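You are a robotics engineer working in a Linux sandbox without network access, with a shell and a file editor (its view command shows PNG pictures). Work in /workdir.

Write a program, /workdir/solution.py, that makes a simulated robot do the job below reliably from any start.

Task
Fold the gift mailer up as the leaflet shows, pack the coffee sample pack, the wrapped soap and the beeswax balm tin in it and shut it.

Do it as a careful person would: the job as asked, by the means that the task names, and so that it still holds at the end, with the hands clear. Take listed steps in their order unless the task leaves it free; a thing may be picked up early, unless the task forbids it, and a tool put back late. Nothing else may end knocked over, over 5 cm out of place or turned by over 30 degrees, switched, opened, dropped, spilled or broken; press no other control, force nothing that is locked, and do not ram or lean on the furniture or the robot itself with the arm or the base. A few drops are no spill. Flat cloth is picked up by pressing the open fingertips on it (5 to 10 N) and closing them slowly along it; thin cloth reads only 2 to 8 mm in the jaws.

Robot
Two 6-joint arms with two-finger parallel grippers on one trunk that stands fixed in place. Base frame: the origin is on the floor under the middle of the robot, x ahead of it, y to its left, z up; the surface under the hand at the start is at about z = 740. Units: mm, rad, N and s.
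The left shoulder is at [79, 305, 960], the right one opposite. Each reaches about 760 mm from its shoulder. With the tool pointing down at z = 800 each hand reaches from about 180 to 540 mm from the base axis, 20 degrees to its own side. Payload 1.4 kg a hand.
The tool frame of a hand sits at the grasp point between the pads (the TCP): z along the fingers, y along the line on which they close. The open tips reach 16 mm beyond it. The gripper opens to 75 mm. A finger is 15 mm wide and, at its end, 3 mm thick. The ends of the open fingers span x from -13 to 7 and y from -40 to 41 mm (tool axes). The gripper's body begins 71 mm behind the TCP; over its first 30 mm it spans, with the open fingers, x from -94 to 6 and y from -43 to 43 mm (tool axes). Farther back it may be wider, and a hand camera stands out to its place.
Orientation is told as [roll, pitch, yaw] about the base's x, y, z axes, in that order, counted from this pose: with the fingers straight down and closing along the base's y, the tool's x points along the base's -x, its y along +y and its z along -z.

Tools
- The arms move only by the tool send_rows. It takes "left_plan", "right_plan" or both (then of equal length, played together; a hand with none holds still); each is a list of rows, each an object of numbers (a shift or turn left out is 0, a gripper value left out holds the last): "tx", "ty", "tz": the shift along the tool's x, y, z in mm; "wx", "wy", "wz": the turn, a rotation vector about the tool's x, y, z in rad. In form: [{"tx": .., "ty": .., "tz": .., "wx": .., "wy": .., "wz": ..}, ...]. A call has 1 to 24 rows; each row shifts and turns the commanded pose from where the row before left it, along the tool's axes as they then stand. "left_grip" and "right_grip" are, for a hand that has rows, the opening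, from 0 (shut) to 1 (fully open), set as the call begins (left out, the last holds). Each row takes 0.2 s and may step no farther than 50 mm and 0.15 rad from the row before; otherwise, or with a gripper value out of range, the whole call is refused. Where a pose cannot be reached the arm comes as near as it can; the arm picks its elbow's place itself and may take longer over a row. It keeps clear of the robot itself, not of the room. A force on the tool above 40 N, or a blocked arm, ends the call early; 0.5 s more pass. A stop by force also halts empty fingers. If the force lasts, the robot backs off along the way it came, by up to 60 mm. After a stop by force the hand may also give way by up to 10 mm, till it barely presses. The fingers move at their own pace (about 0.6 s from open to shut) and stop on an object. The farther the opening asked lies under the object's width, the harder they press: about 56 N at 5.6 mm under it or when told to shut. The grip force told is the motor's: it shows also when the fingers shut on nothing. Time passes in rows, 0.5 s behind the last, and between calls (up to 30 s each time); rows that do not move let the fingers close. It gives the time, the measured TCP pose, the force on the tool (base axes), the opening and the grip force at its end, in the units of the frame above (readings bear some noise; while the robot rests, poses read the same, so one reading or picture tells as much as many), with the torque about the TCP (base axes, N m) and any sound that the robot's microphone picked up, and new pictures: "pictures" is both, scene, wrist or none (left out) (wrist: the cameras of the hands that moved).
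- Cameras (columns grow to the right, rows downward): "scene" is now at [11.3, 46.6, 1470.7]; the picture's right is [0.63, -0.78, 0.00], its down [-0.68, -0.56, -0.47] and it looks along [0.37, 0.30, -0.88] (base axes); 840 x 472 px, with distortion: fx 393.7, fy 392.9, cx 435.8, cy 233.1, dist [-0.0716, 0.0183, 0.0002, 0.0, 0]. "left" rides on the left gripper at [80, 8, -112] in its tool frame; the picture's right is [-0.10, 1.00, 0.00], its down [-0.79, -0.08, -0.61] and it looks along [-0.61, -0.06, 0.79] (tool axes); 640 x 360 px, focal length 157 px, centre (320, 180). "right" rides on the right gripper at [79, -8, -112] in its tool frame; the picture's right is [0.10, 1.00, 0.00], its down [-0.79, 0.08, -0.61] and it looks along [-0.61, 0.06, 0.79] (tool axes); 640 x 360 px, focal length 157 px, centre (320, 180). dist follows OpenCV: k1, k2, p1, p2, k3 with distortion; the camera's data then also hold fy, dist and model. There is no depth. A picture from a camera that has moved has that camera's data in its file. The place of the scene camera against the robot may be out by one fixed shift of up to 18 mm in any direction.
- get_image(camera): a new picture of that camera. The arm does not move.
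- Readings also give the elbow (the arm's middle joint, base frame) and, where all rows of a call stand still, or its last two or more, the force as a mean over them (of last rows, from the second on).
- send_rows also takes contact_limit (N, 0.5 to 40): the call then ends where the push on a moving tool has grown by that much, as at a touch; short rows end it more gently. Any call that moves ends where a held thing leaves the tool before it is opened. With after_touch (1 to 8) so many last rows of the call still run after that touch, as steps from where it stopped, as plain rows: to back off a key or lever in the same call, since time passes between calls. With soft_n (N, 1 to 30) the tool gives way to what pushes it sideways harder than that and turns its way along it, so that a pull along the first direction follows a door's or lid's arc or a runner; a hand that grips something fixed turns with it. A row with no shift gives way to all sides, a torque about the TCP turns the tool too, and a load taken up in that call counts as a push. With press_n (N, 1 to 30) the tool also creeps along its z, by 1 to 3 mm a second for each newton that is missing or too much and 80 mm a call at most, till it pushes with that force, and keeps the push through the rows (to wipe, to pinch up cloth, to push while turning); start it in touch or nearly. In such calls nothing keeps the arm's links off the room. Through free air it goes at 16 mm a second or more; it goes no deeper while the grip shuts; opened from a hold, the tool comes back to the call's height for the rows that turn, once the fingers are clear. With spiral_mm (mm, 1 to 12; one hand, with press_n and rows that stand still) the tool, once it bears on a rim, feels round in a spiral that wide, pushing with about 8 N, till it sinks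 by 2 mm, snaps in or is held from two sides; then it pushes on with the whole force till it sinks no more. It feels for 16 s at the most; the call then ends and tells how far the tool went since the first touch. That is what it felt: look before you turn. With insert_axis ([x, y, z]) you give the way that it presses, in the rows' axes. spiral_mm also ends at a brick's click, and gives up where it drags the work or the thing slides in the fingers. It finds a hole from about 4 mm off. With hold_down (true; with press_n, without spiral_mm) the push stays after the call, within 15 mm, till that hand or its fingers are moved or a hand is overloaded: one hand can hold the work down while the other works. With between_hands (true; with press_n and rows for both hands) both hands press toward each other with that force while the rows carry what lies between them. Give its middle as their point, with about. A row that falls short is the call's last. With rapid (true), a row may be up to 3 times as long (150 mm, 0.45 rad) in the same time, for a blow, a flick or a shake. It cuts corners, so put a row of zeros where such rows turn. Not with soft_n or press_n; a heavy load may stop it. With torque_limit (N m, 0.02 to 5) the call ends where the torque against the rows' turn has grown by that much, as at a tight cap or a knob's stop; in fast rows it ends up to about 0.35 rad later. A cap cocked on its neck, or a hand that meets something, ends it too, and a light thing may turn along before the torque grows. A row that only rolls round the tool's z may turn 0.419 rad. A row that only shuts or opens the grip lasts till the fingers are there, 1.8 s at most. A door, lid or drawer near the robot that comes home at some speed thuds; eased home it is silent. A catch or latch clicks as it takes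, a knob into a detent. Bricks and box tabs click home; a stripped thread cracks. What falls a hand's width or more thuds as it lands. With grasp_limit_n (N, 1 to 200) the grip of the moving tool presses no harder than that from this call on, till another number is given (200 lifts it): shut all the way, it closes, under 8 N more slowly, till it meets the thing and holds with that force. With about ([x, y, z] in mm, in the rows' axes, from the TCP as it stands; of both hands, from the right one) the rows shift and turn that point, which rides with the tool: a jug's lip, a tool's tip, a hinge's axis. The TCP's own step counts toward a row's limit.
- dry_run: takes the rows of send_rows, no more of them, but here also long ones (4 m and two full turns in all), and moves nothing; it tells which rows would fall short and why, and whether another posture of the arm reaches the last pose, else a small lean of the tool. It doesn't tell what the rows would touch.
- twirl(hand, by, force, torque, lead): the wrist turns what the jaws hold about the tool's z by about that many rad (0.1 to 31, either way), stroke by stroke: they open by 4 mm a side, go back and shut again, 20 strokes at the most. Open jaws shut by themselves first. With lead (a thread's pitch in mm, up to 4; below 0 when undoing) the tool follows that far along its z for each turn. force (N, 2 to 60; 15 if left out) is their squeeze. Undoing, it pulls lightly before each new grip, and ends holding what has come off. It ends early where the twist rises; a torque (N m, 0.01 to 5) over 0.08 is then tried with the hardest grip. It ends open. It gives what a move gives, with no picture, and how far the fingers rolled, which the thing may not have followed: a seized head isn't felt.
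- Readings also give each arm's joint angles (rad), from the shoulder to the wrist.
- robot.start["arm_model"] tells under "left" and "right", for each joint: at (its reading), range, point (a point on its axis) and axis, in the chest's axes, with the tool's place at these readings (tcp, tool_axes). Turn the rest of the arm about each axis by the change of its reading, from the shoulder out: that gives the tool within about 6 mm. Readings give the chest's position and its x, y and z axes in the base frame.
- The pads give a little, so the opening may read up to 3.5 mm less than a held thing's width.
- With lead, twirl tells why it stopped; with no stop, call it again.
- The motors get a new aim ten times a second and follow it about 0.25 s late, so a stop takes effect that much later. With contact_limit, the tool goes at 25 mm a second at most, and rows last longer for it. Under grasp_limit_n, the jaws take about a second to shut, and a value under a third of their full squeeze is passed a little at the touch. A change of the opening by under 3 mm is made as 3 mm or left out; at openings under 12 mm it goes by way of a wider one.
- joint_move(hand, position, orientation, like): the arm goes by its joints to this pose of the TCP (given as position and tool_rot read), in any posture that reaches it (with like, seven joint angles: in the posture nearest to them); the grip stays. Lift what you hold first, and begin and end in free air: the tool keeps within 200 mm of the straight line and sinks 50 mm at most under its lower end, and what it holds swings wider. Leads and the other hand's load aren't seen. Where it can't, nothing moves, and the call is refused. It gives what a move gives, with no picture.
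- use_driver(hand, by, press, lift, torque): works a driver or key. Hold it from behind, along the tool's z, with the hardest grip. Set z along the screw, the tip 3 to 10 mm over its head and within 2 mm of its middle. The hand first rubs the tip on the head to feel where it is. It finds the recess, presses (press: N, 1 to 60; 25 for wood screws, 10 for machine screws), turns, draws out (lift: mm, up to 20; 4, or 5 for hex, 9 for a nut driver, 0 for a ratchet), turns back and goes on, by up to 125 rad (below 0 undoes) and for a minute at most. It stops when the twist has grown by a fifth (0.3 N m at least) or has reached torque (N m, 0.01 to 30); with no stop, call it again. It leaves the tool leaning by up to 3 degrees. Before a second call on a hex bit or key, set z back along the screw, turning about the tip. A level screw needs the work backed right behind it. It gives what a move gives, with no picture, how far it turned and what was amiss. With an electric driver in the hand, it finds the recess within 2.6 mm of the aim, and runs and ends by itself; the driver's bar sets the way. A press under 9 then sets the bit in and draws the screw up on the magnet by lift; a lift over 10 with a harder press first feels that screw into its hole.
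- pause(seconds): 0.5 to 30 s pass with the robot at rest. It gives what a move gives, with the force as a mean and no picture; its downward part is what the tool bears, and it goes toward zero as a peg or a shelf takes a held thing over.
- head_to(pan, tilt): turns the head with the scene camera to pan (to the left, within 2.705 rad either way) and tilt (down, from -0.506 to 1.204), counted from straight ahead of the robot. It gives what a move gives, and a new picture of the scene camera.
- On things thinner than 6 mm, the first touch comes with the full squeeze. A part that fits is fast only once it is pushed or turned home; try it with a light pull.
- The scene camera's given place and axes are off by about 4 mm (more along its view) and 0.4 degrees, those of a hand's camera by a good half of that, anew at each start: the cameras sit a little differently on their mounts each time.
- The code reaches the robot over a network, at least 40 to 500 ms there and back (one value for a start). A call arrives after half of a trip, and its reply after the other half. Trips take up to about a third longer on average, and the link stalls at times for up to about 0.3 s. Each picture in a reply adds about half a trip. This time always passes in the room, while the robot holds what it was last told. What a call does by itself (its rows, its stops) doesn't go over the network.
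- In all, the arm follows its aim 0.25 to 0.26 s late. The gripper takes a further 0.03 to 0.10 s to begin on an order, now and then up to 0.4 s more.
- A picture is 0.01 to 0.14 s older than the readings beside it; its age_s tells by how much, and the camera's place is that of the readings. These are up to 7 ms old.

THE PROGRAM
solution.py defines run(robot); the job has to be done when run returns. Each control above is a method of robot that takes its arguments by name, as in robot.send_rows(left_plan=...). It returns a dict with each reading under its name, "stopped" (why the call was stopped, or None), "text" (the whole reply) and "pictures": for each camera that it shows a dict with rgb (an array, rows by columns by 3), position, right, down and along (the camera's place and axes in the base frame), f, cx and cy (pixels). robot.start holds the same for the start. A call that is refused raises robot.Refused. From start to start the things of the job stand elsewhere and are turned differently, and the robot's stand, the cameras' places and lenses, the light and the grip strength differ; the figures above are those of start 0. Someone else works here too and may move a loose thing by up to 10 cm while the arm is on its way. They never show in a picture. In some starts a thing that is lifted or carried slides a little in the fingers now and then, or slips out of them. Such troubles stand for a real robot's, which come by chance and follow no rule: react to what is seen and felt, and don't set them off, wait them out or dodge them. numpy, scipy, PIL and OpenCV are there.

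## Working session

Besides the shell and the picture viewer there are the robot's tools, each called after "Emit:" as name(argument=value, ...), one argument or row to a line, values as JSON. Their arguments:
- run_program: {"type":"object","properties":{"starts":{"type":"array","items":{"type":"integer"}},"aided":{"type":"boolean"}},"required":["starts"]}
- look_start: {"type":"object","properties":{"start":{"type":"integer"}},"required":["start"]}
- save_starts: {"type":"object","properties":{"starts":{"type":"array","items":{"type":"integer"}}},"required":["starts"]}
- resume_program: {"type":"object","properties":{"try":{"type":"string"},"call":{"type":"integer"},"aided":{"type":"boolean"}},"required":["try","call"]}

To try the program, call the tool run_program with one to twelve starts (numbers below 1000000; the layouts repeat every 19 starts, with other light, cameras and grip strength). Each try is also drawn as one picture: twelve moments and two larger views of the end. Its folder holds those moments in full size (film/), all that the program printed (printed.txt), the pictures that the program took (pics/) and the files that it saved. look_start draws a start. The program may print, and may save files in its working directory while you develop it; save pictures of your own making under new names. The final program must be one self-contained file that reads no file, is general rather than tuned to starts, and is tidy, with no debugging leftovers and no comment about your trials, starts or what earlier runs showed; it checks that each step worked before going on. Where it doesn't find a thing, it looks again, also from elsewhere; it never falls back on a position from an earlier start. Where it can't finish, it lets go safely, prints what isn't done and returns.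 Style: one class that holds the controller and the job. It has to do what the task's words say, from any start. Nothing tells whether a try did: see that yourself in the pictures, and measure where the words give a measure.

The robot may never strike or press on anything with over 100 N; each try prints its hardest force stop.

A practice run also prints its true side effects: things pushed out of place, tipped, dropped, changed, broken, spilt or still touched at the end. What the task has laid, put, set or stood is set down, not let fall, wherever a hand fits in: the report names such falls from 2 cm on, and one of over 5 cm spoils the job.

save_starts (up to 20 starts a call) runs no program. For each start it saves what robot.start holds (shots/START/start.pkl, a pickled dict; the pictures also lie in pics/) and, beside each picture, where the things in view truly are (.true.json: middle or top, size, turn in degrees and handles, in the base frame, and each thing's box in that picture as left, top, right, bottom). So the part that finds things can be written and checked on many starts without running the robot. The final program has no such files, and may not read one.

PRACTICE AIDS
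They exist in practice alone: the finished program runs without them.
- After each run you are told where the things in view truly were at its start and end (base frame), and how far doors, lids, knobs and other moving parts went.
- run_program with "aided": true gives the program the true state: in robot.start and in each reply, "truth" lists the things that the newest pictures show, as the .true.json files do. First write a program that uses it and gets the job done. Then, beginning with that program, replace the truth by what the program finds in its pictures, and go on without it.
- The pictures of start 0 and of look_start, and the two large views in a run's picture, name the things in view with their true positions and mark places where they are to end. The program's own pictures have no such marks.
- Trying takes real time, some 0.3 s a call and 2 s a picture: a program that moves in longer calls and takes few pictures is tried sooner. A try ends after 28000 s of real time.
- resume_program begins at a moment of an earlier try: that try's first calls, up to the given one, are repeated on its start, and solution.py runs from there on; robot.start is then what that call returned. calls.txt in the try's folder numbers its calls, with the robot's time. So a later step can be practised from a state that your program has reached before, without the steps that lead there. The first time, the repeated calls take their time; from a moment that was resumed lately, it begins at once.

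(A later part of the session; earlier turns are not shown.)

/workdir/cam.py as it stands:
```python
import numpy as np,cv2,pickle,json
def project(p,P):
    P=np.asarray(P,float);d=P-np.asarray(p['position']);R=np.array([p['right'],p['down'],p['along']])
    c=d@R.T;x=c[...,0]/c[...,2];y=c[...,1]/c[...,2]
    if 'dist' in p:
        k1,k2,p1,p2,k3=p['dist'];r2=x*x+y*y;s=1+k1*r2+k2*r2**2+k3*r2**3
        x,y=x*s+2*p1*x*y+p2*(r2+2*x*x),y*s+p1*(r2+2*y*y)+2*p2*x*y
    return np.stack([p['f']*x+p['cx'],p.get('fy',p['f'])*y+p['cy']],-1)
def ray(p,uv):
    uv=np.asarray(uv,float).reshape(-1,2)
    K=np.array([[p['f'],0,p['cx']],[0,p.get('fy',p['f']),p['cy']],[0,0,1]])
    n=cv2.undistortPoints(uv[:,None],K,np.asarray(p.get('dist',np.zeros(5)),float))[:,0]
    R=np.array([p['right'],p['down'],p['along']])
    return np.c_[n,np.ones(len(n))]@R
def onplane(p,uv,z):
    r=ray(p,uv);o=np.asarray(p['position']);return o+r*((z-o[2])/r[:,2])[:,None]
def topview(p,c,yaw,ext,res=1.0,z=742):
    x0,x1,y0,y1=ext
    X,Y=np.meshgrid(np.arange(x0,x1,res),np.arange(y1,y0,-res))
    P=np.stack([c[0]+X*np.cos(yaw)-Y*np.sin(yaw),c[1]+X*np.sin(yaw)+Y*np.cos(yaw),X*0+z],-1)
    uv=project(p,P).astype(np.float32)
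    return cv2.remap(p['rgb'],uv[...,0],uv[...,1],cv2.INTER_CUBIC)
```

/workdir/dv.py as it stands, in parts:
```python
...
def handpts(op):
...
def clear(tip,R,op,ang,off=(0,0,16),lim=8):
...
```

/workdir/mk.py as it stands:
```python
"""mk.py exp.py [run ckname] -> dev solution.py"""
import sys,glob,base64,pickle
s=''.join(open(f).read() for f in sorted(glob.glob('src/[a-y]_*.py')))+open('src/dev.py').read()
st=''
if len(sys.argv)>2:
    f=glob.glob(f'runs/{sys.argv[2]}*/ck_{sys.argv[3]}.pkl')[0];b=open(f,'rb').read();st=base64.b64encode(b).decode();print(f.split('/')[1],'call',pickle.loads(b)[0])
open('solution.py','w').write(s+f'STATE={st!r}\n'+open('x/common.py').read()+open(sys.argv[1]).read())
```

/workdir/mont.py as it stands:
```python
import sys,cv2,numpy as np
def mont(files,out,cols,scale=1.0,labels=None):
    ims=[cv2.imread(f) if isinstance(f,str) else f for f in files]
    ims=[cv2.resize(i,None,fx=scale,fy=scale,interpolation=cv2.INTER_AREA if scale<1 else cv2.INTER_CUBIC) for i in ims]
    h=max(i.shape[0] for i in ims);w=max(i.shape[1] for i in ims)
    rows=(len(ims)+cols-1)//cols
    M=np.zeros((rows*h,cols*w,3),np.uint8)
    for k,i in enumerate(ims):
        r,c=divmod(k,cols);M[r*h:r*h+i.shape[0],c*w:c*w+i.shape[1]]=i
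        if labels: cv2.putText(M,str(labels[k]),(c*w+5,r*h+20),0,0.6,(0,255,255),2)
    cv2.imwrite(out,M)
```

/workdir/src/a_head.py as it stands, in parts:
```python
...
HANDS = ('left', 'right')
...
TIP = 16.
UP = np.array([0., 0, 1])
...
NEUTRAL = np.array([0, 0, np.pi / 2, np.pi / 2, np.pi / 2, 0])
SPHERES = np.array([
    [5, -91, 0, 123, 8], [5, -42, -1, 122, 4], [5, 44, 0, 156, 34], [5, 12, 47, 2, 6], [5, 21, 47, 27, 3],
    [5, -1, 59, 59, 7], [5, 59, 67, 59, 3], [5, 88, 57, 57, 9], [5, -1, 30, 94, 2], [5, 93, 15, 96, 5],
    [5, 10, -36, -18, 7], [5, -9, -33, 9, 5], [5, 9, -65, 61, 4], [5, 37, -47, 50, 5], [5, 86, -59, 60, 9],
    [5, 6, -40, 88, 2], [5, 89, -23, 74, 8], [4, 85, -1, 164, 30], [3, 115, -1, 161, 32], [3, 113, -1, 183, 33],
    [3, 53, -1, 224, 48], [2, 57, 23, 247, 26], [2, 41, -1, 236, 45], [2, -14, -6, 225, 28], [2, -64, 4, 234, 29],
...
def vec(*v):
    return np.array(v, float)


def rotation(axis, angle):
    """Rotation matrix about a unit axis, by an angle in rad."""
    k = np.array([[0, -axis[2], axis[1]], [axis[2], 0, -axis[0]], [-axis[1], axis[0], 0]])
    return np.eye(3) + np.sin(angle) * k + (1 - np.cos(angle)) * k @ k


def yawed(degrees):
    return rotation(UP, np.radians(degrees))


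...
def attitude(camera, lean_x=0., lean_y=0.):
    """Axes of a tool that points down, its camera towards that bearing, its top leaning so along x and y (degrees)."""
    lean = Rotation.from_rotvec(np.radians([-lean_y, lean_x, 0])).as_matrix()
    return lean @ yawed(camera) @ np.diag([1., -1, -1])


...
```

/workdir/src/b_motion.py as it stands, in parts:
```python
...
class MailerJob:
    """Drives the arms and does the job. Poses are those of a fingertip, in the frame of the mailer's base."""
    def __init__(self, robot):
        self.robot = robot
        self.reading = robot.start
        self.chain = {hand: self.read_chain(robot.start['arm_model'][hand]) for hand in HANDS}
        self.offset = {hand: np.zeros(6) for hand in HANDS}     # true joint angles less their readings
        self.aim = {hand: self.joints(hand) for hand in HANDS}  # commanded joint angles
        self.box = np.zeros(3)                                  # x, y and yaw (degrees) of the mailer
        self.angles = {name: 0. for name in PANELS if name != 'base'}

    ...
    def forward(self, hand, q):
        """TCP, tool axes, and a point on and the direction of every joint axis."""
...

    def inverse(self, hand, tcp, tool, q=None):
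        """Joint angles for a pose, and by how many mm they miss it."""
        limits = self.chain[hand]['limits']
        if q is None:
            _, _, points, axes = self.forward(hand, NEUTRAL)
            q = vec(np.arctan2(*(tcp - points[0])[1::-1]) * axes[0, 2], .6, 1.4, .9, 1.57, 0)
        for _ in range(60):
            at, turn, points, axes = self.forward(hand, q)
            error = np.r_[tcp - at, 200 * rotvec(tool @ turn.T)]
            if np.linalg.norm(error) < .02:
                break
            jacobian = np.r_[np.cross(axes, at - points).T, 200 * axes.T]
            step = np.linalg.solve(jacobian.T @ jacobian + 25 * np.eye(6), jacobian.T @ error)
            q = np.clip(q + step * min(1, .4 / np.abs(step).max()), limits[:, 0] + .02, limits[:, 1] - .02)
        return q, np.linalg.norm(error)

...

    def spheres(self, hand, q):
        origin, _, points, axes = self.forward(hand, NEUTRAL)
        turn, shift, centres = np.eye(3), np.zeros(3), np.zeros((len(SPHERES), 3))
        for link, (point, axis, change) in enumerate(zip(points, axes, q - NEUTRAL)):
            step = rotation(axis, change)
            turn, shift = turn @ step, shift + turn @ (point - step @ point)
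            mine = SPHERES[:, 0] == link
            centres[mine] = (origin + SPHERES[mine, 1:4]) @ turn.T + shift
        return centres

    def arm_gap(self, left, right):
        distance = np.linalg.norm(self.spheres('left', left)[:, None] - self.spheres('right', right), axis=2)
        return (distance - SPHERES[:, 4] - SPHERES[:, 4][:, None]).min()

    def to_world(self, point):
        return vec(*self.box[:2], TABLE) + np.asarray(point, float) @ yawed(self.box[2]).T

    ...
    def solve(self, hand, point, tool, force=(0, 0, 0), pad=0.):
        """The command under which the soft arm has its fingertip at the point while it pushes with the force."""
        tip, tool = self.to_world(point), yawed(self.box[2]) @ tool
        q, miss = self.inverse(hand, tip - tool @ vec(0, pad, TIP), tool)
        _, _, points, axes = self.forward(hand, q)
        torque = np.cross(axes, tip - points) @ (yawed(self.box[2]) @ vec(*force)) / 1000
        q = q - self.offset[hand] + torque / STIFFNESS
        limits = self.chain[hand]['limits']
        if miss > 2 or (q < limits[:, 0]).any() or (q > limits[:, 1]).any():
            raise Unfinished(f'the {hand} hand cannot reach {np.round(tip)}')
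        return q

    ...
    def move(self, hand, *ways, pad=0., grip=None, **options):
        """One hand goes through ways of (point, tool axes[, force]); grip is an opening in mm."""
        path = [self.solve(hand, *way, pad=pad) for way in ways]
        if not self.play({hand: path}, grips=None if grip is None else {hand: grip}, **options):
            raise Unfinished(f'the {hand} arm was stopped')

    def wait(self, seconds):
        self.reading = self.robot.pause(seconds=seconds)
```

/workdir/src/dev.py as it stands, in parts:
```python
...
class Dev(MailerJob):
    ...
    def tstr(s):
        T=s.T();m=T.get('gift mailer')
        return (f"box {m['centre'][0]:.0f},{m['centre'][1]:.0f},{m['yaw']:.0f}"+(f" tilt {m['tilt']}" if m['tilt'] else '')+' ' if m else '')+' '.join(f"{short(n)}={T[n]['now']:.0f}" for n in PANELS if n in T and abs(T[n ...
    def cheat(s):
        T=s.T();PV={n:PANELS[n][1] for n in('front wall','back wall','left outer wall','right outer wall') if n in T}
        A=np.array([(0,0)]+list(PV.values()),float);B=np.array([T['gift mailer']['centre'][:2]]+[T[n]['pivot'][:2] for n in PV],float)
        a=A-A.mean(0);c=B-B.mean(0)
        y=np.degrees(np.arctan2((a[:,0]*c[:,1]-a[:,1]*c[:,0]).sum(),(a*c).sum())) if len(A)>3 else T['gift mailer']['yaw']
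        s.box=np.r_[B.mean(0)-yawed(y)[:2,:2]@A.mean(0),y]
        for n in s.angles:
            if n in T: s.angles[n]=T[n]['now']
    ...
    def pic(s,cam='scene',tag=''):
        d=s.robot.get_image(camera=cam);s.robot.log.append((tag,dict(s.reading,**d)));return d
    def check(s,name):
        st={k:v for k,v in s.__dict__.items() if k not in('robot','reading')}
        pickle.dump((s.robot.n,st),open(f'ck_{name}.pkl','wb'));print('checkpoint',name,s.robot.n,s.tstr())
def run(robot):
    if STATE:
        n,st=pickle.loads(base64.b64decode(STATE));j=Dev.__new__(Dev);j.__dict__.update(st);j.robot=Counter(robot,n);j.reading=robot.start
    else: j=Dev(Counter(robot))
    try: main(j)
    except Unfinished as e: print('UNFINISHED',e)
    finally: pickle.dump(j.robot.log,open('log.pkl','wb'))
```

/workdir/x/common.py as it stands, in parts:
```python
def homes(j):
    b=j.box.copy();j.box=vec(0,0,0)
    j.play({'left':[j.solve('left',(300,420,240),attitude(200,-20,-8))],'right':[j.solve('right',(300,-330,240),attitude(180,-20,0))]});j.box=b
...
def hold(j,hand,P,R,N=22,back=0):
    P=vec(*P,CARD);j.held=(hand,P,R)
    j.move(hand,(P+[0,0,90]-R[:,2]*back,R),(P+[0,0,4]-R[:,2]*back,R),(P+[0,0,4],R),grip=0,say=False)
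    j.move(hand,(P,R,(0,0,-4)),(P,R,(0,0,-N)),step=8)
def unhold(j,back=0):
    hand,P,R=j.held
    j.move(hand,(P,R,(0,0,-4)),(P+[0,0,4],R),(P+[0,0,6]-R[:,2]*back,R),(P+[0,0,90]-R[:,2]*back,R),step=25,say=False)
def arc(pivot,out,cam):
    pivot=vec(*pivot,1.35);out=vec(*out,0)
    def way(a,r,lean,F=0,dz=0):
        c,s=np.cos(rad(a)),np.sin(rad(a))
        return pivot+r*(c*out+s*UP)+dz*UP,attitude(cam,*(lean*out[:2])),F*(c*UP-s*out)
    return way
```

Emit:
run_program(
  starts=[11],
)

```text
start 11: the program ran to its end; ended at 5 s after 14 calls; force stops 0; side effects: none; picture: runs/030_start11/film.png
truly, at the start (base frame, mm): gift mailer middle [392.0, 343.0, 741.0], turned -86.0 degrees; coffee sample pack middle [495.0, -70.0, 756.0], turned 128.0 degrees; gift mailer inside top [396.0, 343.0, 743.0], turned -86.0 degrees; wrapped soap middle [563.0, -17.0, 756.0], turned 128.0 degrees; beeswax balm tin middle [621.0, 28.0, 756.0], turned 128.0 degrees; gift mailer right front ear middle [325.0, 232.0, 741.0], turned to -0.0 degrees (shut 90.0, open 0.0); gift mailer front wall middle [317.0, 338.0, 741.0], turned to 0.0 degrees (shut 90.0, open 0.0); gift mailer right outer wall middle [399.0, 228.0, 741.0], turned to -0.0 degrees (shut 90.0, open 0.0); gift mailer right wall top middle [401.0, 198.0, 741.0], turned to -0.0 degrees (shut 90.0, open 0.0); gift mailer right inner wall middle [403.0, 169.0, 741.0], turned to 0.0 degrees (shut 90.0, open 0.0); gift mailer left front ear middle [311.0, 444.0, 741.0], turned to -0.0 degrees (shut 90.0, open 0.0); gift mailer right back ear middle [472.0, 242.0, 741.0], turned to 0.0 degrees (shut 90.0, open 0.0); gift mailer back wall middle [467.0, 347.0, 741.0], turned to -0.0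 degrees (shut 90.0, open 0.0); gift mailer left outer wall middle [385.0, 457.0, 741.0], turned to -0.0 degrees (shut 90.0, open 0.0); gift mailer left wall top middle [383.0, 487.0, 741.0], turned to -0.0 degrees (shut 90.0, open 0.0); gift mailer left back ear middle [459.0, 453.0, 741.0], turned to 0.0 degrees (shut 90.0, open 0.0)
truly, at the end (base frame, mm): gift mailer middle [392.0, 343.0, 741.0], turned -86.0 degrees; coffee sample pack middle [495.0, -70.0, 756.0], turned 128.0 degrees; gift mailer inside top [396.0, 343.0, 743.0], turned -86.0 degrees; wrapped soap middle [563.0, -17.0, 756.0], turned 128.0 degrees; beeswax balm tin middle [621.0, 28.0, 756.0], turned 128.0 degrees; gift mailer left inner wall middle [381.0, 516.0, 741.0], turned to -0.0 degrees (shut 90.0, open 0.0); gift mailer left front ear middle [311.0, 444.0, 741.0], turned to -0.0 degrees (shut 90.0, open 0.0); gift mailer left wall top middle [383.0, 487.0, 741.0], turned to -0.0 degrees (shut 90.0, open 0.0); gift mailer left outer wall middle [385.0, 457.0, 741.0], turned to -0.0 degrees (shut 90.0, open 0.0); gift mailer left back ear middle [459.0, 453.0, 741.0], turned to 0.0 degrees (shut 90.0, open 0.0); gift mailer front wall middle [317.0, 338.0, 741.0], turned to 0.0 degrees (shut 90.0, open 0.0); yellow t-shirt middle [637.0, -285.0, 773.0], its own corners (two of the hem, then the upper outer ends) [[640.0, -351.0, 741.0], [642.0, -295.0, 741.0], [735.0, -257.0, 741.0], [559.0, -343.0, 746.0]], the middle of its top edge [643.0, -203.0, 742.0], 20% lying open; gift mailer left lid wing middle [535.0, 448.0, 741.0], turned to 0.0 degrees (shut 90.0, open 0.0); gift mailer back wall middle [467.0, 347.0, 741.0], turned to -0.0 degrees (shut 90.0, open 0.0)
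truly, parts that move: gift mailer right front ear turns from 90 (shut) to 0 (open) degrees: -0 at the start, -0 to -0 on the way, -0 at the end; gift mailer front wall turns from 90 (shut) to 0 (open) degrees: 0 at the start, 0 to 0 on the way, 0 at the end; gift mailer right outer wall turns from 90 (shut) to 0 (open) degrees: -0 at the start, -0 to -0 on the way, -0 at the end; gift mailer right wall top turns from 90 (shut) to 0 (open) degrees: -0 at the start, -0 to -0 on the way, -0 at the end; gift mailer right inner wall turns from 90 (shut) to 0 (open) degrees: 0 at the start, 0 to 0 on the way, 0 at the end; gift mailer left front ear turns from 90 (shut) to 0 (open) degrees: -0 at the start, -0 to -0 on the way, -0 at the end; gift mailer right back ear turns from 90 (shut) to 0 (open) degrees: 0 at the start, 0 to 0 on the way, 0 at the end; gift mailer back wall turns from 90 (shut) to 0 (open) degrees: -0 at the start, -0 to -0 on the way, -0 at the end
350 3 0 0 (np.float64(65.0), "the arm would meet the robot's body", array([ 42., 100.,  38.]))
450 3 0 0 (np.float64(71.0), "the arm would meet the robot's body", array([63., 60., 58.]))
480 100 10 0 (np.float64(74.0), "the arm would meet the robot's body", array([52., 57., 61.]))
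450 3 25 0 (np.float64(68.0), "the arm would meet the robot's body", array([ 41., 104.,  10.]))
520 3 25 0 (np.float64(71.0), "the arm would meet the robot's body", array([53., 80., 22.]))
520 100 25 0 (np.float64(74.0), "the arm would meet the robot's body", array([45., 72., 38.]))
600 3 40 0 (np.float64(74.0), "the arm would meet the robot's body", array([60., 73.,  7.]))
600 100 40 0 (np.float64(77.0), "the arm would meet the robot's body", array([51., 67., 22.]))
520 3 25 30 (np.float64(80.0), "the arm would meet the robot's body", array([61., 72., 26.]))
520 100 25 30 (np.float64(83.0), "the arm would meet the robot's body", array([52., 67., 41.]))
380 100 0 0 (np.float64(68.0), "the arm would meet the robot's body", array([38., 82., 60.]))
300 200 0 0 (np.float64(95.0), "the arm would meet the robot's body", array([16., 92., 72.]))
```

```bash
cd /workdir
cat > off.py <<'E'
"""offline MailerJob"""
import glob,pickle
_s=''.join(open(f).read() for f in sorted(glob.glob('/workdir/src/[a-y]_*.py')))
exec(_s)
np.set_printoptions(precision=1,suppress=True,linewidth=200)
class FakeRobot:
    def __init__(s,n=17): s.start=pickle.load(open(f'/workdir/shots/{n}/start.pkl','rb'))
def job(n=17): return MailerJob(FakeRobot(n))
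E
python - <<'E'
from off import *
np.set_printoptions(precision=3)
for n in(17,3):
  j=job(n)
  for h in HANDS:
    t,R,P,A=j.forward(h,NEUTRAL);print(h,t,R.ravel());print(np.c_[P,A,j.chain[h]['limits']])
    if n==3: break
E
```

```text
left [ 281.011  300.03  1043.702] [-1.  0.  0.  0.  1. -0. -0. -0. -1.]
[[  60.     300.     919.1      0.       0.      -1.      -2.583    3.019]
 [  80.038  299.944  960.      -0.       1.       0.      -1.536    2.059]
 [  80.     299.924 1223.959   -0.       1.      -0.       0.035    3.054]
 [ 325.025  300.004 1284.026   -0.       1.      -0.      -1.536    1.536]
 [ 364.5    300.062 1210.047    1.       0.       0.       0.035    3.107]
 [ 325.044  300.004 1174.725   -0.       0.       1.      -2.059    2.059]]
right [ 280.993 -299.91  1043.753] [-1. -0.  0. -0.  1.  0. -0.  0. -1.]
[[  60.    -300.     919.1      0.       0.       1.      -2.583    3.019]
 [  79.994 -299.966  960.      -0.       1.       0.      -1.536    2.059]
 [  79.997 -300.009 1224.003   -0.       1.       0.       0.035    3.054]
 [ 325.034 -299.954 1284.039   -0.       1.       0.      -1.536    1.536]
 [ 364.482 -299.97  1209.994   -1.      -0.      -0.       0.035    3.107]
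 [ 324.95  -299.99  1174.738    0.       0.      -1.      -2.059    2.059]]
left [ 280.957  300.065 1043.63 ] [-1.  0. -0.  0.  1.  0.  0.  0. -1.]
[[  60.     300.     919.       0.       0.      -1.      -2.583    3.019]
 [  80.026  299.991  959.9     -0.       1.       0.      -1.536    2.059]
 [  79.979  300.016 1223.839   -0.       1.       0.       0.035    3.054]
 [ 324.981  299.968 1283.872   -0.       1.       0.      -1.536    1.536]
 [ 364.485  300.001 1209.917    1.       0.      -0.       0.035    3.107]
 [ 325.04   300.018 1174.571    0.      -0.       1.      -2.059    2.059]]
```

```bash
cd /workdir; python - <<'E'
s=open('src/b_motion.py').read()
a=s.index("    def inverse(");b=s.index("    def spheres(")
s=s[:a]+'''    def inverse(self, hand, tcp, tool):
        """Joint angles for a pose, elbow up, and how many degrees are left to the nearest limit (below 0: too far)."""
        origin, _, points, axes = self.chain[hand]['neutral']
        middle = vec(points[5, 0], points[0, 1], points[4, 2])          # where the last two axes meet
        wrist = tcp - tool @ ((origin - middle) * (-1, 1, -1)) - points[0]
        bearing = np.arctan2(wrist[1], wrist[0])
        back = rotation(UP, -bearing)
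        wrist, tool = back @ wrist + points[0], back @ tool
        pitch, swing = np.arctan2(-tool[0, 2], -tool[2, 2]), np.arcsin(tool[1, 2])
        spin = rotation(vec(1, 0, 0), -swing) @ rotation(vec(0, 1, 0), -pitch) @ tool
        flat = lambda v: complex(v[2], v[0])
        upper, fore = flat(points[2] - points[1]), flat(points[3] - points[2])
        span = flat(wrist - points[1]) - flat(middle - points[3]) * np.exp(1j * pitch)
        cosine = (abs(span) ** 2 - abs(upper) ** 2 - abs(fore) ** 2) / (2 * abs(upper) * abs(fore))
        elbow = np.arccos(np.clip(cosine, -1, 1)) - np.angle(fore / upper)
        shoulder = np.angle(span / (upper + fore * np.exp(1j * elbow)))
        q = NEUTRAL + vec(bearing * axes[0, 2], shoulder, elbow, pitch - shoulder - elbow, swing * axes[4, 0],
                          np.arctan2(-spin[0, 1], spin[1, 1]) * axes[5, 2])
        limits = self.chain[hand]['limits']
        return q, min(np.degrees(np.minimum(q - limits[:, 0], limits[:, 1] - q).min()), 200 * (.98 - cosine))

    def joints(self, hand):
        """The joint angles, from the finer reading of the tool's pose."""
        tool = Rotation.from_euler('xyz', self.reading[hand + '_tool_rot']).as_matrix() @ np.diag([-1., 1, -1])
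        return self.inverse(hand, np.array(self.reading[hand + '_position']), tool)[0]

'''+s[b:]
s=s.replace("        self.offset = {hand","        for hand in HANDS:\n            self.chain[hand]['neutral'] = self.forward(hand, NEUTRAL)\n        self.offset = {hand")
s=s.replace("origin, _, points, axes = self.forward(hand, NEUTRAL)\n        turn","origin, _, points, axes = self.chain[hand]['neutral']\n        turn")
s=s.replace("q, miss = self.inverse","q, room = self.inverse").replace("if miss > 2 or","if room < 0 or")
open('src/b_motion.py','w').write(s)
E
python - <<'E'
from off import *
import time
j=job();rng=np.random.default_rng(0);E=[]
for h in HANDS:
    for k in range(200):
        q=vec(0,.6,1.4,.6,1.57,0)+rng.uniform(-1,1,6)*[1.2,.6,.8,.8,.9,2];t,R,_,_=j.forward(h,q);q2,m=j.inverse(h,t,R);t2,R2,_,_=j.forward(h,q2);E.append((np.abs(q2-q).max(),np.linalg.norm(t2-t)))
print(np.max(E,0)*100,np.median(E,0)*100)
D=[(350,3,0,0,65),(450,3,0,0,71),(480,100,10,0,74),(450,3,25,0,68),(520,3,25,0,71),(520,100,25,0,74),(600,3,40,0,74),(600,100,40,0,77),(520,3,25,30,80),(520,100,25,30,83),(380,100,0,0,68),(300,200,0,0,95)]
j.box=vec(0,0,0)
for r,z,l,lat,a in D:
    u=yawed(20)[:,0];v=yawed(20)[:,1];L=-l*u+lat*v
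    q=j.solve('right',vec(60,-300,z)+r*u,attitude(20+(180 if not lat else 200),L[0],L[1]));q[0]=np.radians(a-1.5)
    S=j.spheres('right',q);d=np.hypot(S[:,0],S[:,1])-SPHERES[:,4];i=d.argmin();print(r,z,l,lat,i,S[i].round(),d[i].round(),[ (k,S[k].round()) for k in(21,23,25)] )
E
```

```text
[0.1 9.4] [0.  3.4]
350 3 0 0 5 [163.  39. 818.] 160.0 [(21, array([221.,  75., 993.])), (23, array([ 220.,    7., 1036.])), (25, array([ 184.,  -57., 1155.]))]
450 3 0 0 25 [ 177.    6. 1105.] 152.0 [(21, array([216., 184., 998.])), (23, array([ 219.,  107., 1018.])), (25, array([ 177.,    6., 1105.]))]
480 100 10 0 25 [ 151.  -22. 1164.] 126.0 [(21, array([ 186.,  177., 1102.])), (23, array([ 192.,   98., 1104.])), (25, array([ 151.,  -22., 1164.]))]
450 3 25 0 25 [ 170.  -55. 1155.] 152.0 [(21, array([196.,  71., 987.])), (23, array([ 199.,    6., 1033.])), (25, array([ 170.,  -55., 1155.]))]
520 3 25 0 25 [ 170.  -13. 1128.] 145.0 [(21, array([201., 144., 990.])), (23, array([ 205.,   71., 1022.])), (25, array([ 170.,  -13., 1128.]))]
520 100 25 0 25 [ 146.  -38. 1179.] 125.0 [(21, array([ 178.,  152., 1091.])), (23, array([ 184.,   73., 1103.])), (25, array([ 146.,  -38., 1179.]))]
600 3 40 0 25 [ 160.    9. 1102.] 135.0 [(21, array([183., 168., 964.])), (23, array([191.,  95., 996.])), (25, array([ 160.,    9., 1102.]))]
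600 100 40 0 25 [ 137.  -15. 1157.] 111.0 [(21, array([ 159.,  174., 1064.])), (23, array([ 169.,   96., 1078.])), (25, array([ 137.,  -15., 1157.]))]
520 3 25 30 25 [ 128.   20. 1098.] 104.0 [(21, array([134., 180., 959.])), (23, array([149., 109., 992.])), (25, array([ 128.,   20., 1098.]))]
520 100 25 30 25 [ 107.   -6. 1154.] 81.0 [(21, array([ 109.,  184., 1060.])), (23, array([ 127.,  107., 1074.])), (25, array([ 107.,   -6., 1154.]))]
380 100 0 0 25 [ 164.  -68. 1196.] 152.0 [(21, array([ 214.,  111., 1096.])), (23, array([ 211.,   34., 1112.])), (25, array([ 164.,  -68., 1196.]))]
300 200 0 0 3 [ -6.   9. 958.] 4.0 [(21, array([  15.,   56., 1199.])), (23, array([  49.,  -16., 1199.])), (25, array([  53., -144., 1256.]))]
```

```bash
cd /workdir; python - <<'E'
from off import *
import dv
j=job()
D=[(350,3,0,0,65),(450,3,0,0,71),(480,100,10,0,74),(450,3,25,0,68),(520,3,25,0,71),(520,100,25,0,74),(600,3,40,0,74),(600,100,40,0,77),(520,3,25,30,80),(520,100,25,30,83),(380,100,0,0,68)]
j.box=vec(0,0,0);HP,l=dv.handpts(75);SS=[]
for r,z,ll,lat,a in D:
    u=yawed(20)[:,0];v=yawed(20)[:,1];L=-ll*u+lat*v
    q=j.solve('right',vec(60,-300,z)+r*u,attitude(20+(180 if not lat else 200),L[0],L[1]));q[0]=np.radians(a-1.5)
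    S=j.spheres('right',q);t,R,_,_=j.forward('right',q);W=t+HP@R.T;SS.append((S,W))
for name,f in(('sph',lambda S,W:(S,SPHERES[:,4])),('pts',lambda S,W:(W,0))):
  best=[]
  for x0 in range(100,190,5):
    for z0 in range(840,960,5):
        d=[]
        for S,W in SS:
            P,r=f(S,W);d.append((np.hypot(np.maximum(P[:,0]-x0,0),np.maximum(P[:,2]-z0,0))-r).min())
        d=np.array(d)
        if d.mean()>3: best.append((d.std().round(1),x0,z0,d.round()))
  print(name,*sorted(best,key=lambda b:b[0])[:3],sep='\n')
E
python - <<'E'
import pickle,numpy as np
from cam import *
import cv2
for n in(0,11,17):
    st=pickle.load(open(f'/workdir/shots/{n}/start.pkl','rb'));print(st['chest position'],st['pictures']['scene']['position'],st['head pan, tilt'])
E
```

```text
sph
(np.float64(4.8), 155, 850, array([ 1., -0.,  6., 10., 13., 15.,  7.,  9.,  3.,  6., 14.]))
(np.float64(4.9), 160, 850, array([-4., -5.,  4.,  5.,  8., 11.,  2.,  6.,  2.,  6.,  9.]))
(np.float64(5.2), 150, 845, array([ 6.,  5., 13., 15., 18., 22., 12., 16., 10., 11., 21.]))
pts
(np.float64(4.1), 155, 865, array([ 0.,  0.,  1.,  3., 11.,  8.,  5.,  0.,  0.,  0., 10.]))
(np.float64(4.1), 160, 845, array([ 0.,  0.,  2.,  0.,  6., 12.,  0.,  4.,  0.,  2., 10.]))
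(np.float64(4.4), 155, 860, array([ 0.,  0.,  2.,  3., 11., 10.,  5.,  1.,  0.,  0., 11.]))
[-0.1, -0.1, 960.1] [  11.3   46.6 1470.7] [0.684, 1.077]
[0.0, 0.0, 960.1] [  32.3   17.2 1476.6] [0.216, 0.998]
[0.1, -0.0, 960.0] [  24.3   -0.  1467.8] [0.0, 1.117]
```

```bash
cd /workdir
cat > fs.py <<'E'
from off import *
exec(open('x/common.py').read())
j=job()
def Q(h,p,R,pad=0):
    R2=yawed(j.box[2])@R;q,m=j.inverse(h,j.to_world(p)-R2@vec(0,pad,TIP),R2)
    S=j.spheres(h,q);d=(np.hypot(np.maximum(S[:,0]-155,0),np.maximum(S[:,2]-880,0))-SPHERES[:,4]).min()
    return q,m,d
def score(ways,hold=None):
    qs=[(w[0],)+Q(*w) for w in ways];m=min(q[2] for q in qs)-5;d=min(q[3] for q in qs)-8;g=99
    if hold:
        H=[Q(hold[0],vec(*hold[1])+[0,0,z],hold[2]) for z in(0,70)];m=min(m,min(h[1] for h in H)-4);d=min(d,min(h[2] for h in H)-8)
        if m>0 and d>0: g=min(j.arm_gap(*((q[1],H[0][0]) if q[0]=='left' else (H[0][0],q[1]))) for q in qs)
    return 'r' if m<0 else 'p' if d<0 else 'g' if g<8 else '#'
def fmap(f,yaws,xs=range(300,441,20),ys=range(330,89,-30)):
    print('     '+' '.join(f'{a:<{len(xs)}}' for a in yaws),' x',xs[0],xs[-1])
    for y in ys:
        row=[]
        for a in yaws:
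            s=''
            for x in xs: j.box=vec(x,y,a);s+=score(*f())
            row.append(s)
        print(f'{y:4}',*row)
E
cat > t1.py <<'E'
from fs import *
def front():
    w=arc((-25,-49),(0,-1),180)
    return [('right',)+a[:2] for a in(w(3,75,45,dz=50),w(3,75,45),w(60,43,45),w(100,43,28),w(140,43,25))],('left',(0,38,3),attitude(180,-5,32))
def rockf(): return [('left',vec(-30,-49,z),attitude(180,0,a),26) for z,a in((3,0),(50,0),(3,48),(30,48))],None
def back():
    w=arc((-40,49),(0,1),180)
    return [('left',)+a[:2] for a in(w(1,218,45,dz=50),w(1,218,45),w(30,178,45),w(50,172,45),w(60,120,50),w(62,42,50),w(140,42,20))]+[('left',vec(-20,197,z),attitude(180,0,-a),-26) for z,a in((3,0),(3,48))],('right',(-112,-12,3),attitude(-100,-36,-14))
for f in(rockf,front,back): print(f.__name__);fmap(f,range(-20,61,10))
E
python t1.py
```

```text
rockf
     -20      -10      0        10       20       30       40       50       60        x 300 440
 330 p####### p####### ######## ######## ######## ######## ######## ######## ########
 300 p####### p####### ######## ######## ######## ######## ######## ######## ########
 270 p####### p####### ######## ######## ######## ######## ######## ######## ########
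 240 p####### p####### ######## ######## ######## ######## ######## ######## ########
 210 p####### p####### ######## ######## ######## ######## ######## ######## ########
 180 p####### p####### ######## ######## ######## ######## ######## ######## ########
 150 p####### p####### ######## ######## ######## ######## ######## ######## ########
 120 p####### p####### ######## ######## ######## ######## ######## ######## ########
  90 p####### p####### ######## ######## ######## ######## ######## ######## ########
front
     -20      -10      0        10       20       30       40       50       60        x 300 440
 330 rrrrrrrr rrrrrrrr rrrrrrrr rrrrrrrr rrrrrrrr rrrrrrrr rrrrrrrr rrrrrrrr rrrrrrrr
 300 prrrrrrr rrrrrrrr rrrrrrrr rrrrrrrr rrrrrrrr rrrrrrrr rrrrrrrr rrrrrrrr rrrrrrrr
 270 ppp#rrrr pp#rrrrr ##rrrrrr rrrrrrrr rrrrrrrr rrrrrrrr rrrrrrrr rrrrrrrr rrrrrrrr
 240 ppp###rr pp###rrr ####rrrr ###rrrrr prrrrrrr rrrrrrrr rrrrrrrr rrrrrrrr rrrrrrrr
 210 ppp##### pp#####r ######rr ####rrrr p##rrrrr prrrrrrr rrrrrrrr rrrrrrrr rrrrrrrr
 180 ppp##### pp###### #######r ######rr p###rrrr p##rrrrr prrrrrrr rrrrrrrr rrrrrrrr
 150 ppp##### pp###### ######## #######r p#####rr p###rrrr p#rrrrrr rrrrrrrr rrrrrrrr
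 120 ppp##### pp###### ######## ######## p######r p####rrr p#rrrrrr rrrrrrrr rrrrrrrr
  90 ppp##### pp###### ######## ######## p####### p#####rr p##rrrrr rrrrrrrr rrrrrrrr
back
     -20      -10      0        10       20       30       40       50       60        x 300 440
 330 rrrrrrrr rrrrrrrr rrrrrrrr rrrrrrrr rrrrrrrr pppppppp pppppppp pppppppp pppppppp
 300 rrrrrrrr rrrrrrrr rrrrrrrr rrrrrrrr pppppprr pppppppp pppppppp pppppppp rrpppppp
 270 rrrrrrrr rrrrrrrr rrrrrrrr rrrrrrrr pppppp## pppppppp pppppppp pppppppp rrrrrppp
 240 rrrrrrrr rrrrrrrr rrrrrrrr ppppp#rr pppppp## pppppppp pppppppp rrrppppp rrrrrrpp
 210 rrrrrrrr rrrrrrrr pprrrrrr ppppp### pppppp## pppppppp rppppppp rrrrpppp rrrrrrrr
 180 rrrrrrrr rrrrrrrr ppppprrr ppppp### pppppp## pppppppp rrrppppp rrrrrppp rrrrrrrr
 150 rrrrrrrr pprrrrrr pppppp#r ppppp### pppppp## rppppppp rrrppppp rrrrrrpp rrrrrrrr
 120 rrrrrrrr pppprrrr pppppp## ppppp### pppppp## rrpppppp rrrrpppp rrrrrrrr rrrrrrrr
  90 prrrrrrr pppppprr pppppp## ppppp### pppppp## rrpppppp rrrrrppp rrrrrrrr rrrrrrrr
```

```bash
cd /workdir; cat > x/b.py <<'E'
def back(j):
    j.cheat()
    hold(j,'right',(-30,-8),attitude(170,-14,-27));w=arc((45,49),(0,1),180);w0=arc((0,49),(0,1),180)
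    j.move('left',w0(1,218,45,dz=70),w0(1,218,45),w0(1.5,189,45),grip=0,step=25)
    for ways in([w0(10,185,45),w0(30,178,45,.5)],[w0(50,172,45,.7)],[w0(60,120,50,1.2),w0(62,80,50,2),w(62,42,50,3)],[w(80,42,45,3.5),w(100,42,40,4.5)],[w(115,42,40,6)],[w(130,42,40,8)],[w(140,42,40,10)]):
        j.move('left',*ways,step=20);j.pic()
    print(j.tstr());j.wait(8)
    j.move('left',w(125,42,40,3),w(100,42,40,1),w(60,42,45),w(45,120,45),step=25);unhold(j);homes(j);j.pic();print(j.tstr())
def main(j):
    back(j);j.check('back')
E
python mk.py x/b.py 028 tuck
```

```text
028_start17 call 69
```

Emit:
resume_program(
  try="028_start17",
  call=69,
  aided=true,
)

```text
start 17: the program crashed; ended at 171 s after 0 calls; force stops 0; side effects: none; picture: runs/031_start17/film.png
truly, at the start (base frame, mm): gift mailer middle [367.0, 133.0, 741.0], turned -81.0 degrees; coffee sample pack middle [437.0, -128.0, 756.0], turned -81.0 degrees; gift mailer inside top [371.0, 134.0, 743.0], turned -81.0 degrees; wrapped soap middle [351.0, -141.0, 756.0], turned -81.0 degrees; beeswax balm tin middle [279.0, -152.0, 756.0], turned -81.0 degrees; goods board middle [363.0, -139.0, 744.0], turned -81.0 degrees; gift mailer front wall middle [293.0, 122.0, 741.0], turned to 0.0 degrees (shut 90.0, open 0.0); gift mailer right inner wall middle [393.0, -39.0, 741.0], turned to 0.0 degrees (shut 90.0, open 0.0); gift mailer right front ear middle [310.0, 17.0, 741.0], turned to -0.0 degrees (shut 90.0, open 0.0); gift mailer right wall top middle [389.0, -10.0, 741.0], turned to -0.0 degrees (shut 90.0, open 0.0); gift mailer left front ear middle [278.0, 227.0, 741.0], turned to -0.0 degrees (shut 90.0, open 0.0); gift mailer right outer wall middle [384.0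, 19.0, 741.0], turned to -0.0 degrees (shut 90.0, open 0.0); gift mailer left outer wall middle [349.0, 247.0, 741.0], turned to -0.0 degrees (shut 90.0, open 0.0); gift mailer left wall top middle [345.0, 276.0, 741.0], turned to -0.0 degrees (shut 90.0, open 0.0); gift mailer back wall middle [442.0, 144.0, 741.0], turned to -0.0 degrees (shut 90.0, open 0.0); gift mailer right back ear middle [456.0, 39.0, 741.0], turned to 0.0 degrees (shut 90.0, open 0.0)
truly, at the end (base frame, mm): gift mailer middle [365.0, 178.0, 742.0], turned -1.0 degrees; coffee sample pack middle [437.0, -128.0, 756.0], turned -81.0 degrees; gift mailer inside top [365.0, 182.0, 743.0], turned -1.0 degrees; wrapped soap middle [351.0, -141.0, 756.0], turned -81.0 degrees; beeswax balm tin middle [279.0, -152.0, 756.0], turned -81.0 degrees; gift mailer tuck flap middle [370.0, 395.0, 751.0], turned to 25.7 degrees (shut 90.0, open 0.0); gift mailer lid middle [369.0, 327.0, 742.0], turned to -0.3 degrees (shut 90.0, open 0.0); gift mailer left lid wing middle [273.0, 330.0, 742.0], turned to 0.1 degrees (shut 90.0, open 0.0); gift mailer right lid wing middle [465.0, 325.0, 742.0], turned to 0.0 degrees (shut 90.0, open 0.0); gift mailer back wall middle [367.0, 253.0, 742.0], turned to 0.0 degrees (shut 90.0, open 0.0); gift mailer left back ear middle [261.0, 254.0, 742.0], turned to 0.0 degrees (shut 90.0, open 0.0); gift mailer right back ear middle [473.0, 249.0, 742.0], turned to 0.1 degrees (shut 90.0, open 0.0); gift mailer left outer wall middle [250.0, 181.0, 742.0], turned to 0.0 degrees (shut 90.0, open 0.0); gift mailer left wall top middle [220.0, 181.0, 742.0], turned to -0.0 degrees (shut 90.0, open 0.0); gift mailer right outer wall middle [480.0, 175.0, 742.0], turned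 to 0.0 degrees (shut 90.0, open 0.0); gift mailer front wall middle [364.0, 125.0, 767.0], turned to 81.1 degrees (shut 90.0, open 0.0)
truly, parts that move: gift mailer front wall turns from 90 (shut) to 0 (open) degrees: 0 at the start, 0 to 81.1 on the way, 81.1 at the end; gift mailer right inner wall turns from 90 (shut) to 0 (open) degrees: 0 at the start, 0 to 0 on the way, 0 at the end; gift mailer right front ear turns from 90 (shut) to 0 (open) degrees: -0 at the start, -0 to -0 on the way, -0 at the end; gift mailer right wall top turns from 90 (shut) to 0 (open) degrees: -0 at the start, -0 to -0 on the way, -0 at the end; gift mailer left front ear turns from 90 (shut) to 0 (open) degrees: -0 at the start, -0 to -0 on the way, -0 at the end; gift mailer right outer wall turns from 90 (shut) to 0 (open) degrees: -0 at the start, -0 to -0 on the way, 0 at the end; gift mailer left outer wall turns from 90 (shut) to 0 (open) degrees: -0 at the start, -0 to -0 on the way, 0 at the end; gift mailer left wall top turns from 90 (shut) to 0 (open) degrees: -0 at the start, -0 to -0 on the way, -0 at the end
Traceback (most recent call last):
  File "solution.py", line 269, in run
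    try: main(j)
         ~~~~^^^
  File "solution.py", line 347, in main
    back(j);j.check('back')
    ~~~~^^^
  File "solution.py", line 340, in back
    hold(j,'right',(-30,-8),attitude(170,-14,-27));w=arc((45,49),(0,1),180);w0=arc((0,49),(0,1),180)
    ~~~~^^^^^^^^^^^^^^^^^^^^^^^^^^^^^^^^^^^^^^^^^^
  File "solution.py", line 327, in hold
    j.move(hand,(P+[0,0,90]-R[:,2]*back,R),(P+[0,0,4]-R[:,2]*back,R),(P+[0,0,4],R),grip=0,say=False)
    ~~~~~~^^^^^^^^^^^^^^^^^^^^^^^^^^^^^^^^^^^^^^^^^^^^^^^^^^^^^^^^^^^^^^^^^^^^^^^^^^^^^^^^^^^^^^^^^^
  File "solution.py", line 257, in move
    try: MailerJob.move(s,hand,*ways,**kw)
         ~~~~~~~~~~~~~~^^^^^^^^^^^^^^^^^^^
  File "solution.py", line 221, in move
    path = [self.solve(hand, *way, pad=pad) for way in ways]
            ~~~~~~~~~~^^^^^^^^^^^^^^^^^^^^^
  File "solution.py", line 180, in solve
    q, room = self.inverse(hand, tip - tool @ vec(0, pad, TIP), tool)
              ~~~~~~~~~~~~^^^^^^^^^^^^^^^^^^^^^^^^^^^^^^^^^^^^^^^^^^^
  File "solution.py", line 125, in inverse
    origin, _, points, axes = self.chain[hand]['neutral']
                              ~~~~~~~~~~~~~~~~^^^^^^^^^^^
KeyError: 'neutral'
```

```bash
cd /workdir; python - <<'E'
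s=open('src/dev.py').read()
s=s.replace("j.reading=robot.start\n","j.reading=robot.start\n        for h in HANDS: j.chain[h]['neutral']=j.forward(h,NEUTRAL)\n")
open('src/dev.py','w').write(s)
E
python mk.py x/b.py 028 tuck
```

```text
028_start17 call 69
```

Emit:
resume_program(
  try="028_start17",
  call=69,
  aided=true,
)

```text
start 17: the program ran to its end; ended at 182 s after 2 calls; force stops 0; side effects: none; picture: runs/032_start17/film.png
truly, at the start (base frame, mm): gift mailer middle [367.0, 133.0, 741.0], turned -81.0 degrees; coffee sample pack middle [437.0, -128.0, 756.0], turned -81.0 degrees; gift mailer inside top [371.0, 134.0, 743.0], turned -81.0 degrees; wrapped soap middle [351.0, -141.0, 756.0], turned -81.0 degrees; beeswax balm tin middle [279.0, -152.0, 756.0], turned -81.0 degrees; goods board middle [363.0, -139.0, 744.0], turned -81.0 degrees; gift mailer front wall middle [293.0, 122.0, 741.0], turned to 0.0 degrees (shut 90.0, open 0.0); gift mailer right inner wall middle [393.0, -39.0, 741.0], turned to 0.0 degrees (shut 90.0, open 0.0); gift mailer right front ear middle [310.0, 17.0, 741.0], turned to -0.0 degrees (shut 90.0, open 0.0); gift mailer right wall top middle [389.0, -10.0, 741.0], turned to -0.0 degrees (shut 90.0, open 0.0); gift mailer left front ear middle [278.0, 227.0, 741.0], turned to -0.0 degrees (shut 90.0, open 0.0); gift mailer right outer wall middle [384.0, 19.0, 741.0], turned to -0.0 degrees (shut 90.0, open 0.0); gift mailer left outer wall middle [349.0, 247.0, 741.0], turned to -0.0 degrees (shut 90.0, open 0.0); gift mailer left wall top middle [345.0, 276.0, 741.0], turned to -0.0 degrees (shut 90.0, open 0.0); gift mailer back wall middle [442.0, 144.0, 741.0], turned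 to -0.0 degrees (shut 90.0, open 0.0); gift mailer right back ear middle [456.0, 39.0, 741.0], turned to 0.0 degrees (shut 90.0, open 0.0)
truly, at the end (base frame, mm): gift mailer middle [365.0, 179.0, 742.0], turned -1.0 degrees; coffee sample pack middle [437.0, -128.0, 756.0], turned -81.0 degrees; gift mailer inside top [365.0, 183.0, 743.0], turned -1.0 degrees; beeswax balm tin middle [279.0, -152.0, 756.0], turned -81.0 degrees; gift mailer front wall middle [363.0, 123.0, 767.0], turned to 75.5 degrees (shut 90.0, open 0.0); gift mailer tuck flap middle [370.0, 396.0, 751.0], turned to 25.6 degrees (shut 90.0, open 0.0); gift mailer left front ear middle [257.0, 126.0, 766.0], turned to -0.9 degrees (shut 90.0, open 0.0); gift mailer left outer wall middle [250.0, 182.0, 742.0], turned to 0.0 degrees (shut 90.0, open 0.0); gift mailer back wall middle [367.0, 254.0, 742.0], turned to 0.1 degrees (shut 90.0, open 0.0); gift mailer lid middle [369.0, 328.0, 742.0], turned to -0.2 degrees (shut 90.0, open 0.0); gift mailer left wall top middle [220.0, 182.0, 742.0], turned to -0.0 degrees (shut 90.0, open 0.0); gift mailer left back ear middle [261.0, 255.0, 742.0], turned to 0.0 degrees (shut 90.0, open 0.0); gift mailer left lid wing middle [273.0, 331.0, 742.0], turned to 0.1 degrees (shut 90.0, open 0.0); gift mailer left inner wall middle [191.0, 183.0, 742.0], turned to -0.0 degrees (shut 90.0, open 0.0); gift mailer right front ear middle [469.0, 120.0, 766.0], turned to -0.9 degrees (shut 90.0, open 0.0); gift mailer right outer wall middle [480.0, 176.0, 742.0], turned to 0.0 degrees (shut 90.0, open 0.0)
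truly, parts that move: gift mailer front wall turns from 90 (shut) to 0 (open) degrees: 0 at the start, 0 to 81.1 on the way, 75.5 at the end; gift mailer right inner wall turns from 90 (shut) to 0 (open) degrees: 0 at the start, 0 to 0 on the way, 0 at the end; gift mailer right front ear turns from 90 (shut) to 0 (open) degrees: -0 at the start, -0.9 to -0 on the way, -0.9 at the end; gift mailer right wall top turns from 90 (shut) to 0 (open) degrees: -0 at the start, -0 to -0 on the way, -0 at the end; gift mailer left front ear turns from 90 (shut) to 0 (open) degrees: -0 at the start, -0.9 to -0 on the way, -0.9 at the end; gift mailer right outer wall turns from 90 (shut) to 0 (open) degrees: -0 at the start, -0 to -0 on the way, 0 at the end; gift mailer left outer wall turns from 90 (shut) to 0 (open) degrees: -0 at the start, -0 to -0 on the way, 0 at the end; gift mailer left wall top turns from 90 (shut) to 0 (open) degrees: -0 at the start, -0 to -0 on the way, -0 at the end
!! ['stopped in row 23 (right hand): the arm was blocked (hand on something outside); the commanded pose is now the measured one']
71 r to [-30.   -8.    2.7] at [-32.1  -1.6   6.6] F [2. 1. 0.] op 0 gap 140 box 365,179,-1 fw=76 tf=26
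UNFINISHED the right arm was stopped
```

```bash
cd /workdir; cat > t1.py <<'E'
from fs import *
from dv import clear
j.box=vec(365,178,-1)
for p,R in(((-40,2,3),attitude(170,-17,-21)),((-45,0,3),attitude(180,-22,-19))):
    print(Q('right',vec(*p),R)[1:],Q('right',vec(*p)+[0,0,90],R)[1:],[clear(p,R,0,{'front wall':81,'back wall':b,'lid':l},lim=12) for b,l in((100,0),(130,-40))])
    w=arc((45,49),(0,1),180);print(j.arm_gap(Q('left',*w(135,42,40)[:2])[0],Q('right',vec(*p),R)[0]))
E
python t1.py; sed -i "s/(-30,-8),attitude(170,-14,-27)/(-45,0),attitude(180,-22,-19)/; s/\[w(130,42,40,8)\],\[w(140,42,40,10)\]/[w(125,42,40,7)],[w(133,42,40,9)]/" x/b.py; python mk.py x/b.py 028 tuck
```

```text
(np.float64(49.78531683911691), np.float64(35.18591009938788)) (np.float64(49.78531683911691), np.float64(63.36684891740728)) [{'base': (-1, 'tip'), 'front wall': (2, 'finger')}, {'base': (-1, 'tip'), 'front wall': (2, 'finger'), 'back wall': (11, 'finger'), 'lid': (2, 'body'), 'left lid wing': (10, 'body')}]
21.36146908387215
(np.float64(58.539346383608844), np.float64(20.769231871898285)) (np.float64(56.49116113109802), np.float64(42.12854987648949)) [{'base': (-1, 'tip'), 'front wall': (7, 'finger'), 'left front ear': (12, 'finger')}, {'base': (-1, 'tip'), 'front wall': (7, 'finger'), 'back wall': (12, 'finger'), 'lid': (1, 'body'), 'tuck flap': (11, 'body'), 'left front ear': (12, 'finger'), 'left lid wing': (0, 'body')}]
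37.35048892161346
028_start17 call 69
```

Emit:
resume_program(
  try="028_start17",
  call=69,
  aided=true,
)

```text
start 17: the program ran to its end; ended at 178 s after 2 calls; force stops 0; side effects: parcel box is still touched; picture: runs/033_start17/film.png
truly, at the start (base frame, mm): gift mailer middle [367.0, 133.0, 741.0], turned -81.0 degrees; coffee sample pack middle [437.0, -128.0, 756.0], turned -81.0 degrees; gift mailer inside top [371.0, 134.0, 743.0], turned -81.0 degrees; wrapped soap middle [351.0, -141.0, 756.0], turned -81.0 degrees; beeswax balm tin middle [279.0, -152.0, 756.0], turned -81.0 degrees; goods board middle [363.0, -139.0, 744.0], turned -81.0 degrees; gift mailer front wall middle [293.0, 122.0, 741.0], turned to 0.0 degrees (shut 90.0, open 0.0); gift mailer right inner wall middle [393.0, -39.0, 741.0], turned to 0.0 degrees (shut 90.0, open 0.0); gift mailer right front ear middle [310.0, 17.0, 741.0], turned to -0.0 degrees (shut 90.0, open 0.0); gift mailer right wall top middle [389.0, -10.0, 741.0], turned to -0.0 degrees (shut 90.0, open 0.0); gift mailer left front ear middle [278.0, 227.0, 741.0], turned to -0.0 degrees (shut 90.0, open 0.0); gift mailer right outer wall middle [384.0, 19.0, 741.0], turned to -0.0 degrees (shut 90.0, open 0.0); gift mailer left outer wall middle [349.0, 247.0, 741.0], turned to -0.0 degrees (shut 90.0, open 0.0); gift mailer left wall top middle [345.0, 276.0, 741.0], turned to -0.0 degrees (shut 90.0, open 0.0); gift mailer back wall middle [442.0, 144.0, 741.0], turned to -0.0 degrees (shut 90.0, open 0.0); gift mailer right back ear middle [456.0, 39.0, 741.0], turned to 0.0 degrees (shut 90.0, open 0.0)
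truly, at the end (base frame, mm): gift mailer middle [365.0, 178.0, 741.0], turned -1.0 degrees; coffee sample pack middle [437.0, -128.0, 756.0], turned -81.0 degrees; gift mailer inside top [365.0, 182.0, 743.0], turned -1.0 degrees; wrapped soap middle [351.0, -141.0, 756.0], turned -81.0 degrees; gift mailer left outer wall middle [250.0, 181.0, 742.0], turned to 0.0 degrees (shut 90.0, open 0.0); gift mailer left front ear middle [258.0, 127.0, 766.0], turned to -0.9 degrees (shut 90.0, open 0.0); gift mailer front wall middle [364.0, 125.0, 767.0], turned to 81.1 degrees (shut 90.0, open 0.0); gift mailer tuck flap middle [370.0, 395.0, 752.0], turned to 25.6 degrees (shut 90.0, open 0.0); gift mailer left wall top middle [220.0, 181.0, 742.0], turned to -0.0 degrees (shut 90.0, open 0.0); gift mailer left back ear middle [261.0, 254.0, 742.0], turned to 0.0 degrees (shut 90.0, open 0.0); gift mailer back wall middle [367.0, 253.0, 742.0], turned to 0.2 degrees (shut 90.0, open 0.0); gift mailer lid middle [368.0, 327.0, 742.0], turned to -0.2 degrees (shut 90.0, open 0.0); gift mailer left inner wall middle [191.0, 182.0, 742.0], turned to -0.0 degrees (shut 90.0, open 0.0); gift mailer left lid wing middle [273.0, 330.0, 742.0], turned to 0.1 degrees (shut 90.0, open 0.0); gift mailer right lid wing middle [465.0, 325.0, 742.0], turned to 0.0 degrees (shut 90.0, open 0.0); gift mailer right front ear middle [470.0, 122.0, 766.0], turned to -0.9 degrees (shut 90.0, open 0.0)
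truly, parts that move: gift mailer front wall turns from 90 (shut) to 0 (open) degrees: 0 at the start, 0 to 81.1 on the way, 81.1 at the end; gift mailer right inner wall turns from 90 (shut) to 0 (open) degrees: 0 at the start, 0 to 0 on the way, 0 at the end; gift mailer right front ear turns from 90 (shut) to 0 (open) degrees: -0 at the start, -0.9 to -0 on the way, -0.9 at the end; gift mailer right wall top turns from 90 (shut) to 0 (open) degrees: -0 at the start, -0 to -0 on the way, -0 at the end; gift mailer left front ear turns from 90 (shut) to 0 (open) degrees: -0 at the start, -0.9 to -0 on the way, -0.9 at the end; gift mailer right outer wall turns from 90 (shut) to 0 (open) degrees: -0 at the start, -0 to -0 on the way, 0 at the end; gift mailer left outer wall turns from 90 (shut) to 0 (open) degrees: -0 at the start, -0 to -0 on the way, 0 at the end; gift mailer left wall top turns from 90 (shut) to 0 (open) degrees: -0 at the start, -0 to -0 on the way, -0 at the end
!! ["right hand out of reach, approached as far as the arm can: row 6 (row 6: the arm would meet the robot's body; short by 5.0 mm and 0.017 rad)"]
71 r to [-45.    0.    2.7] at [-47.2  -0.3   4.3] F [0. 1. 6.] op 0 gap 117 box 365,178,-1 fw=81 tf=26
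UNFINISHED the right arm was stopped
```

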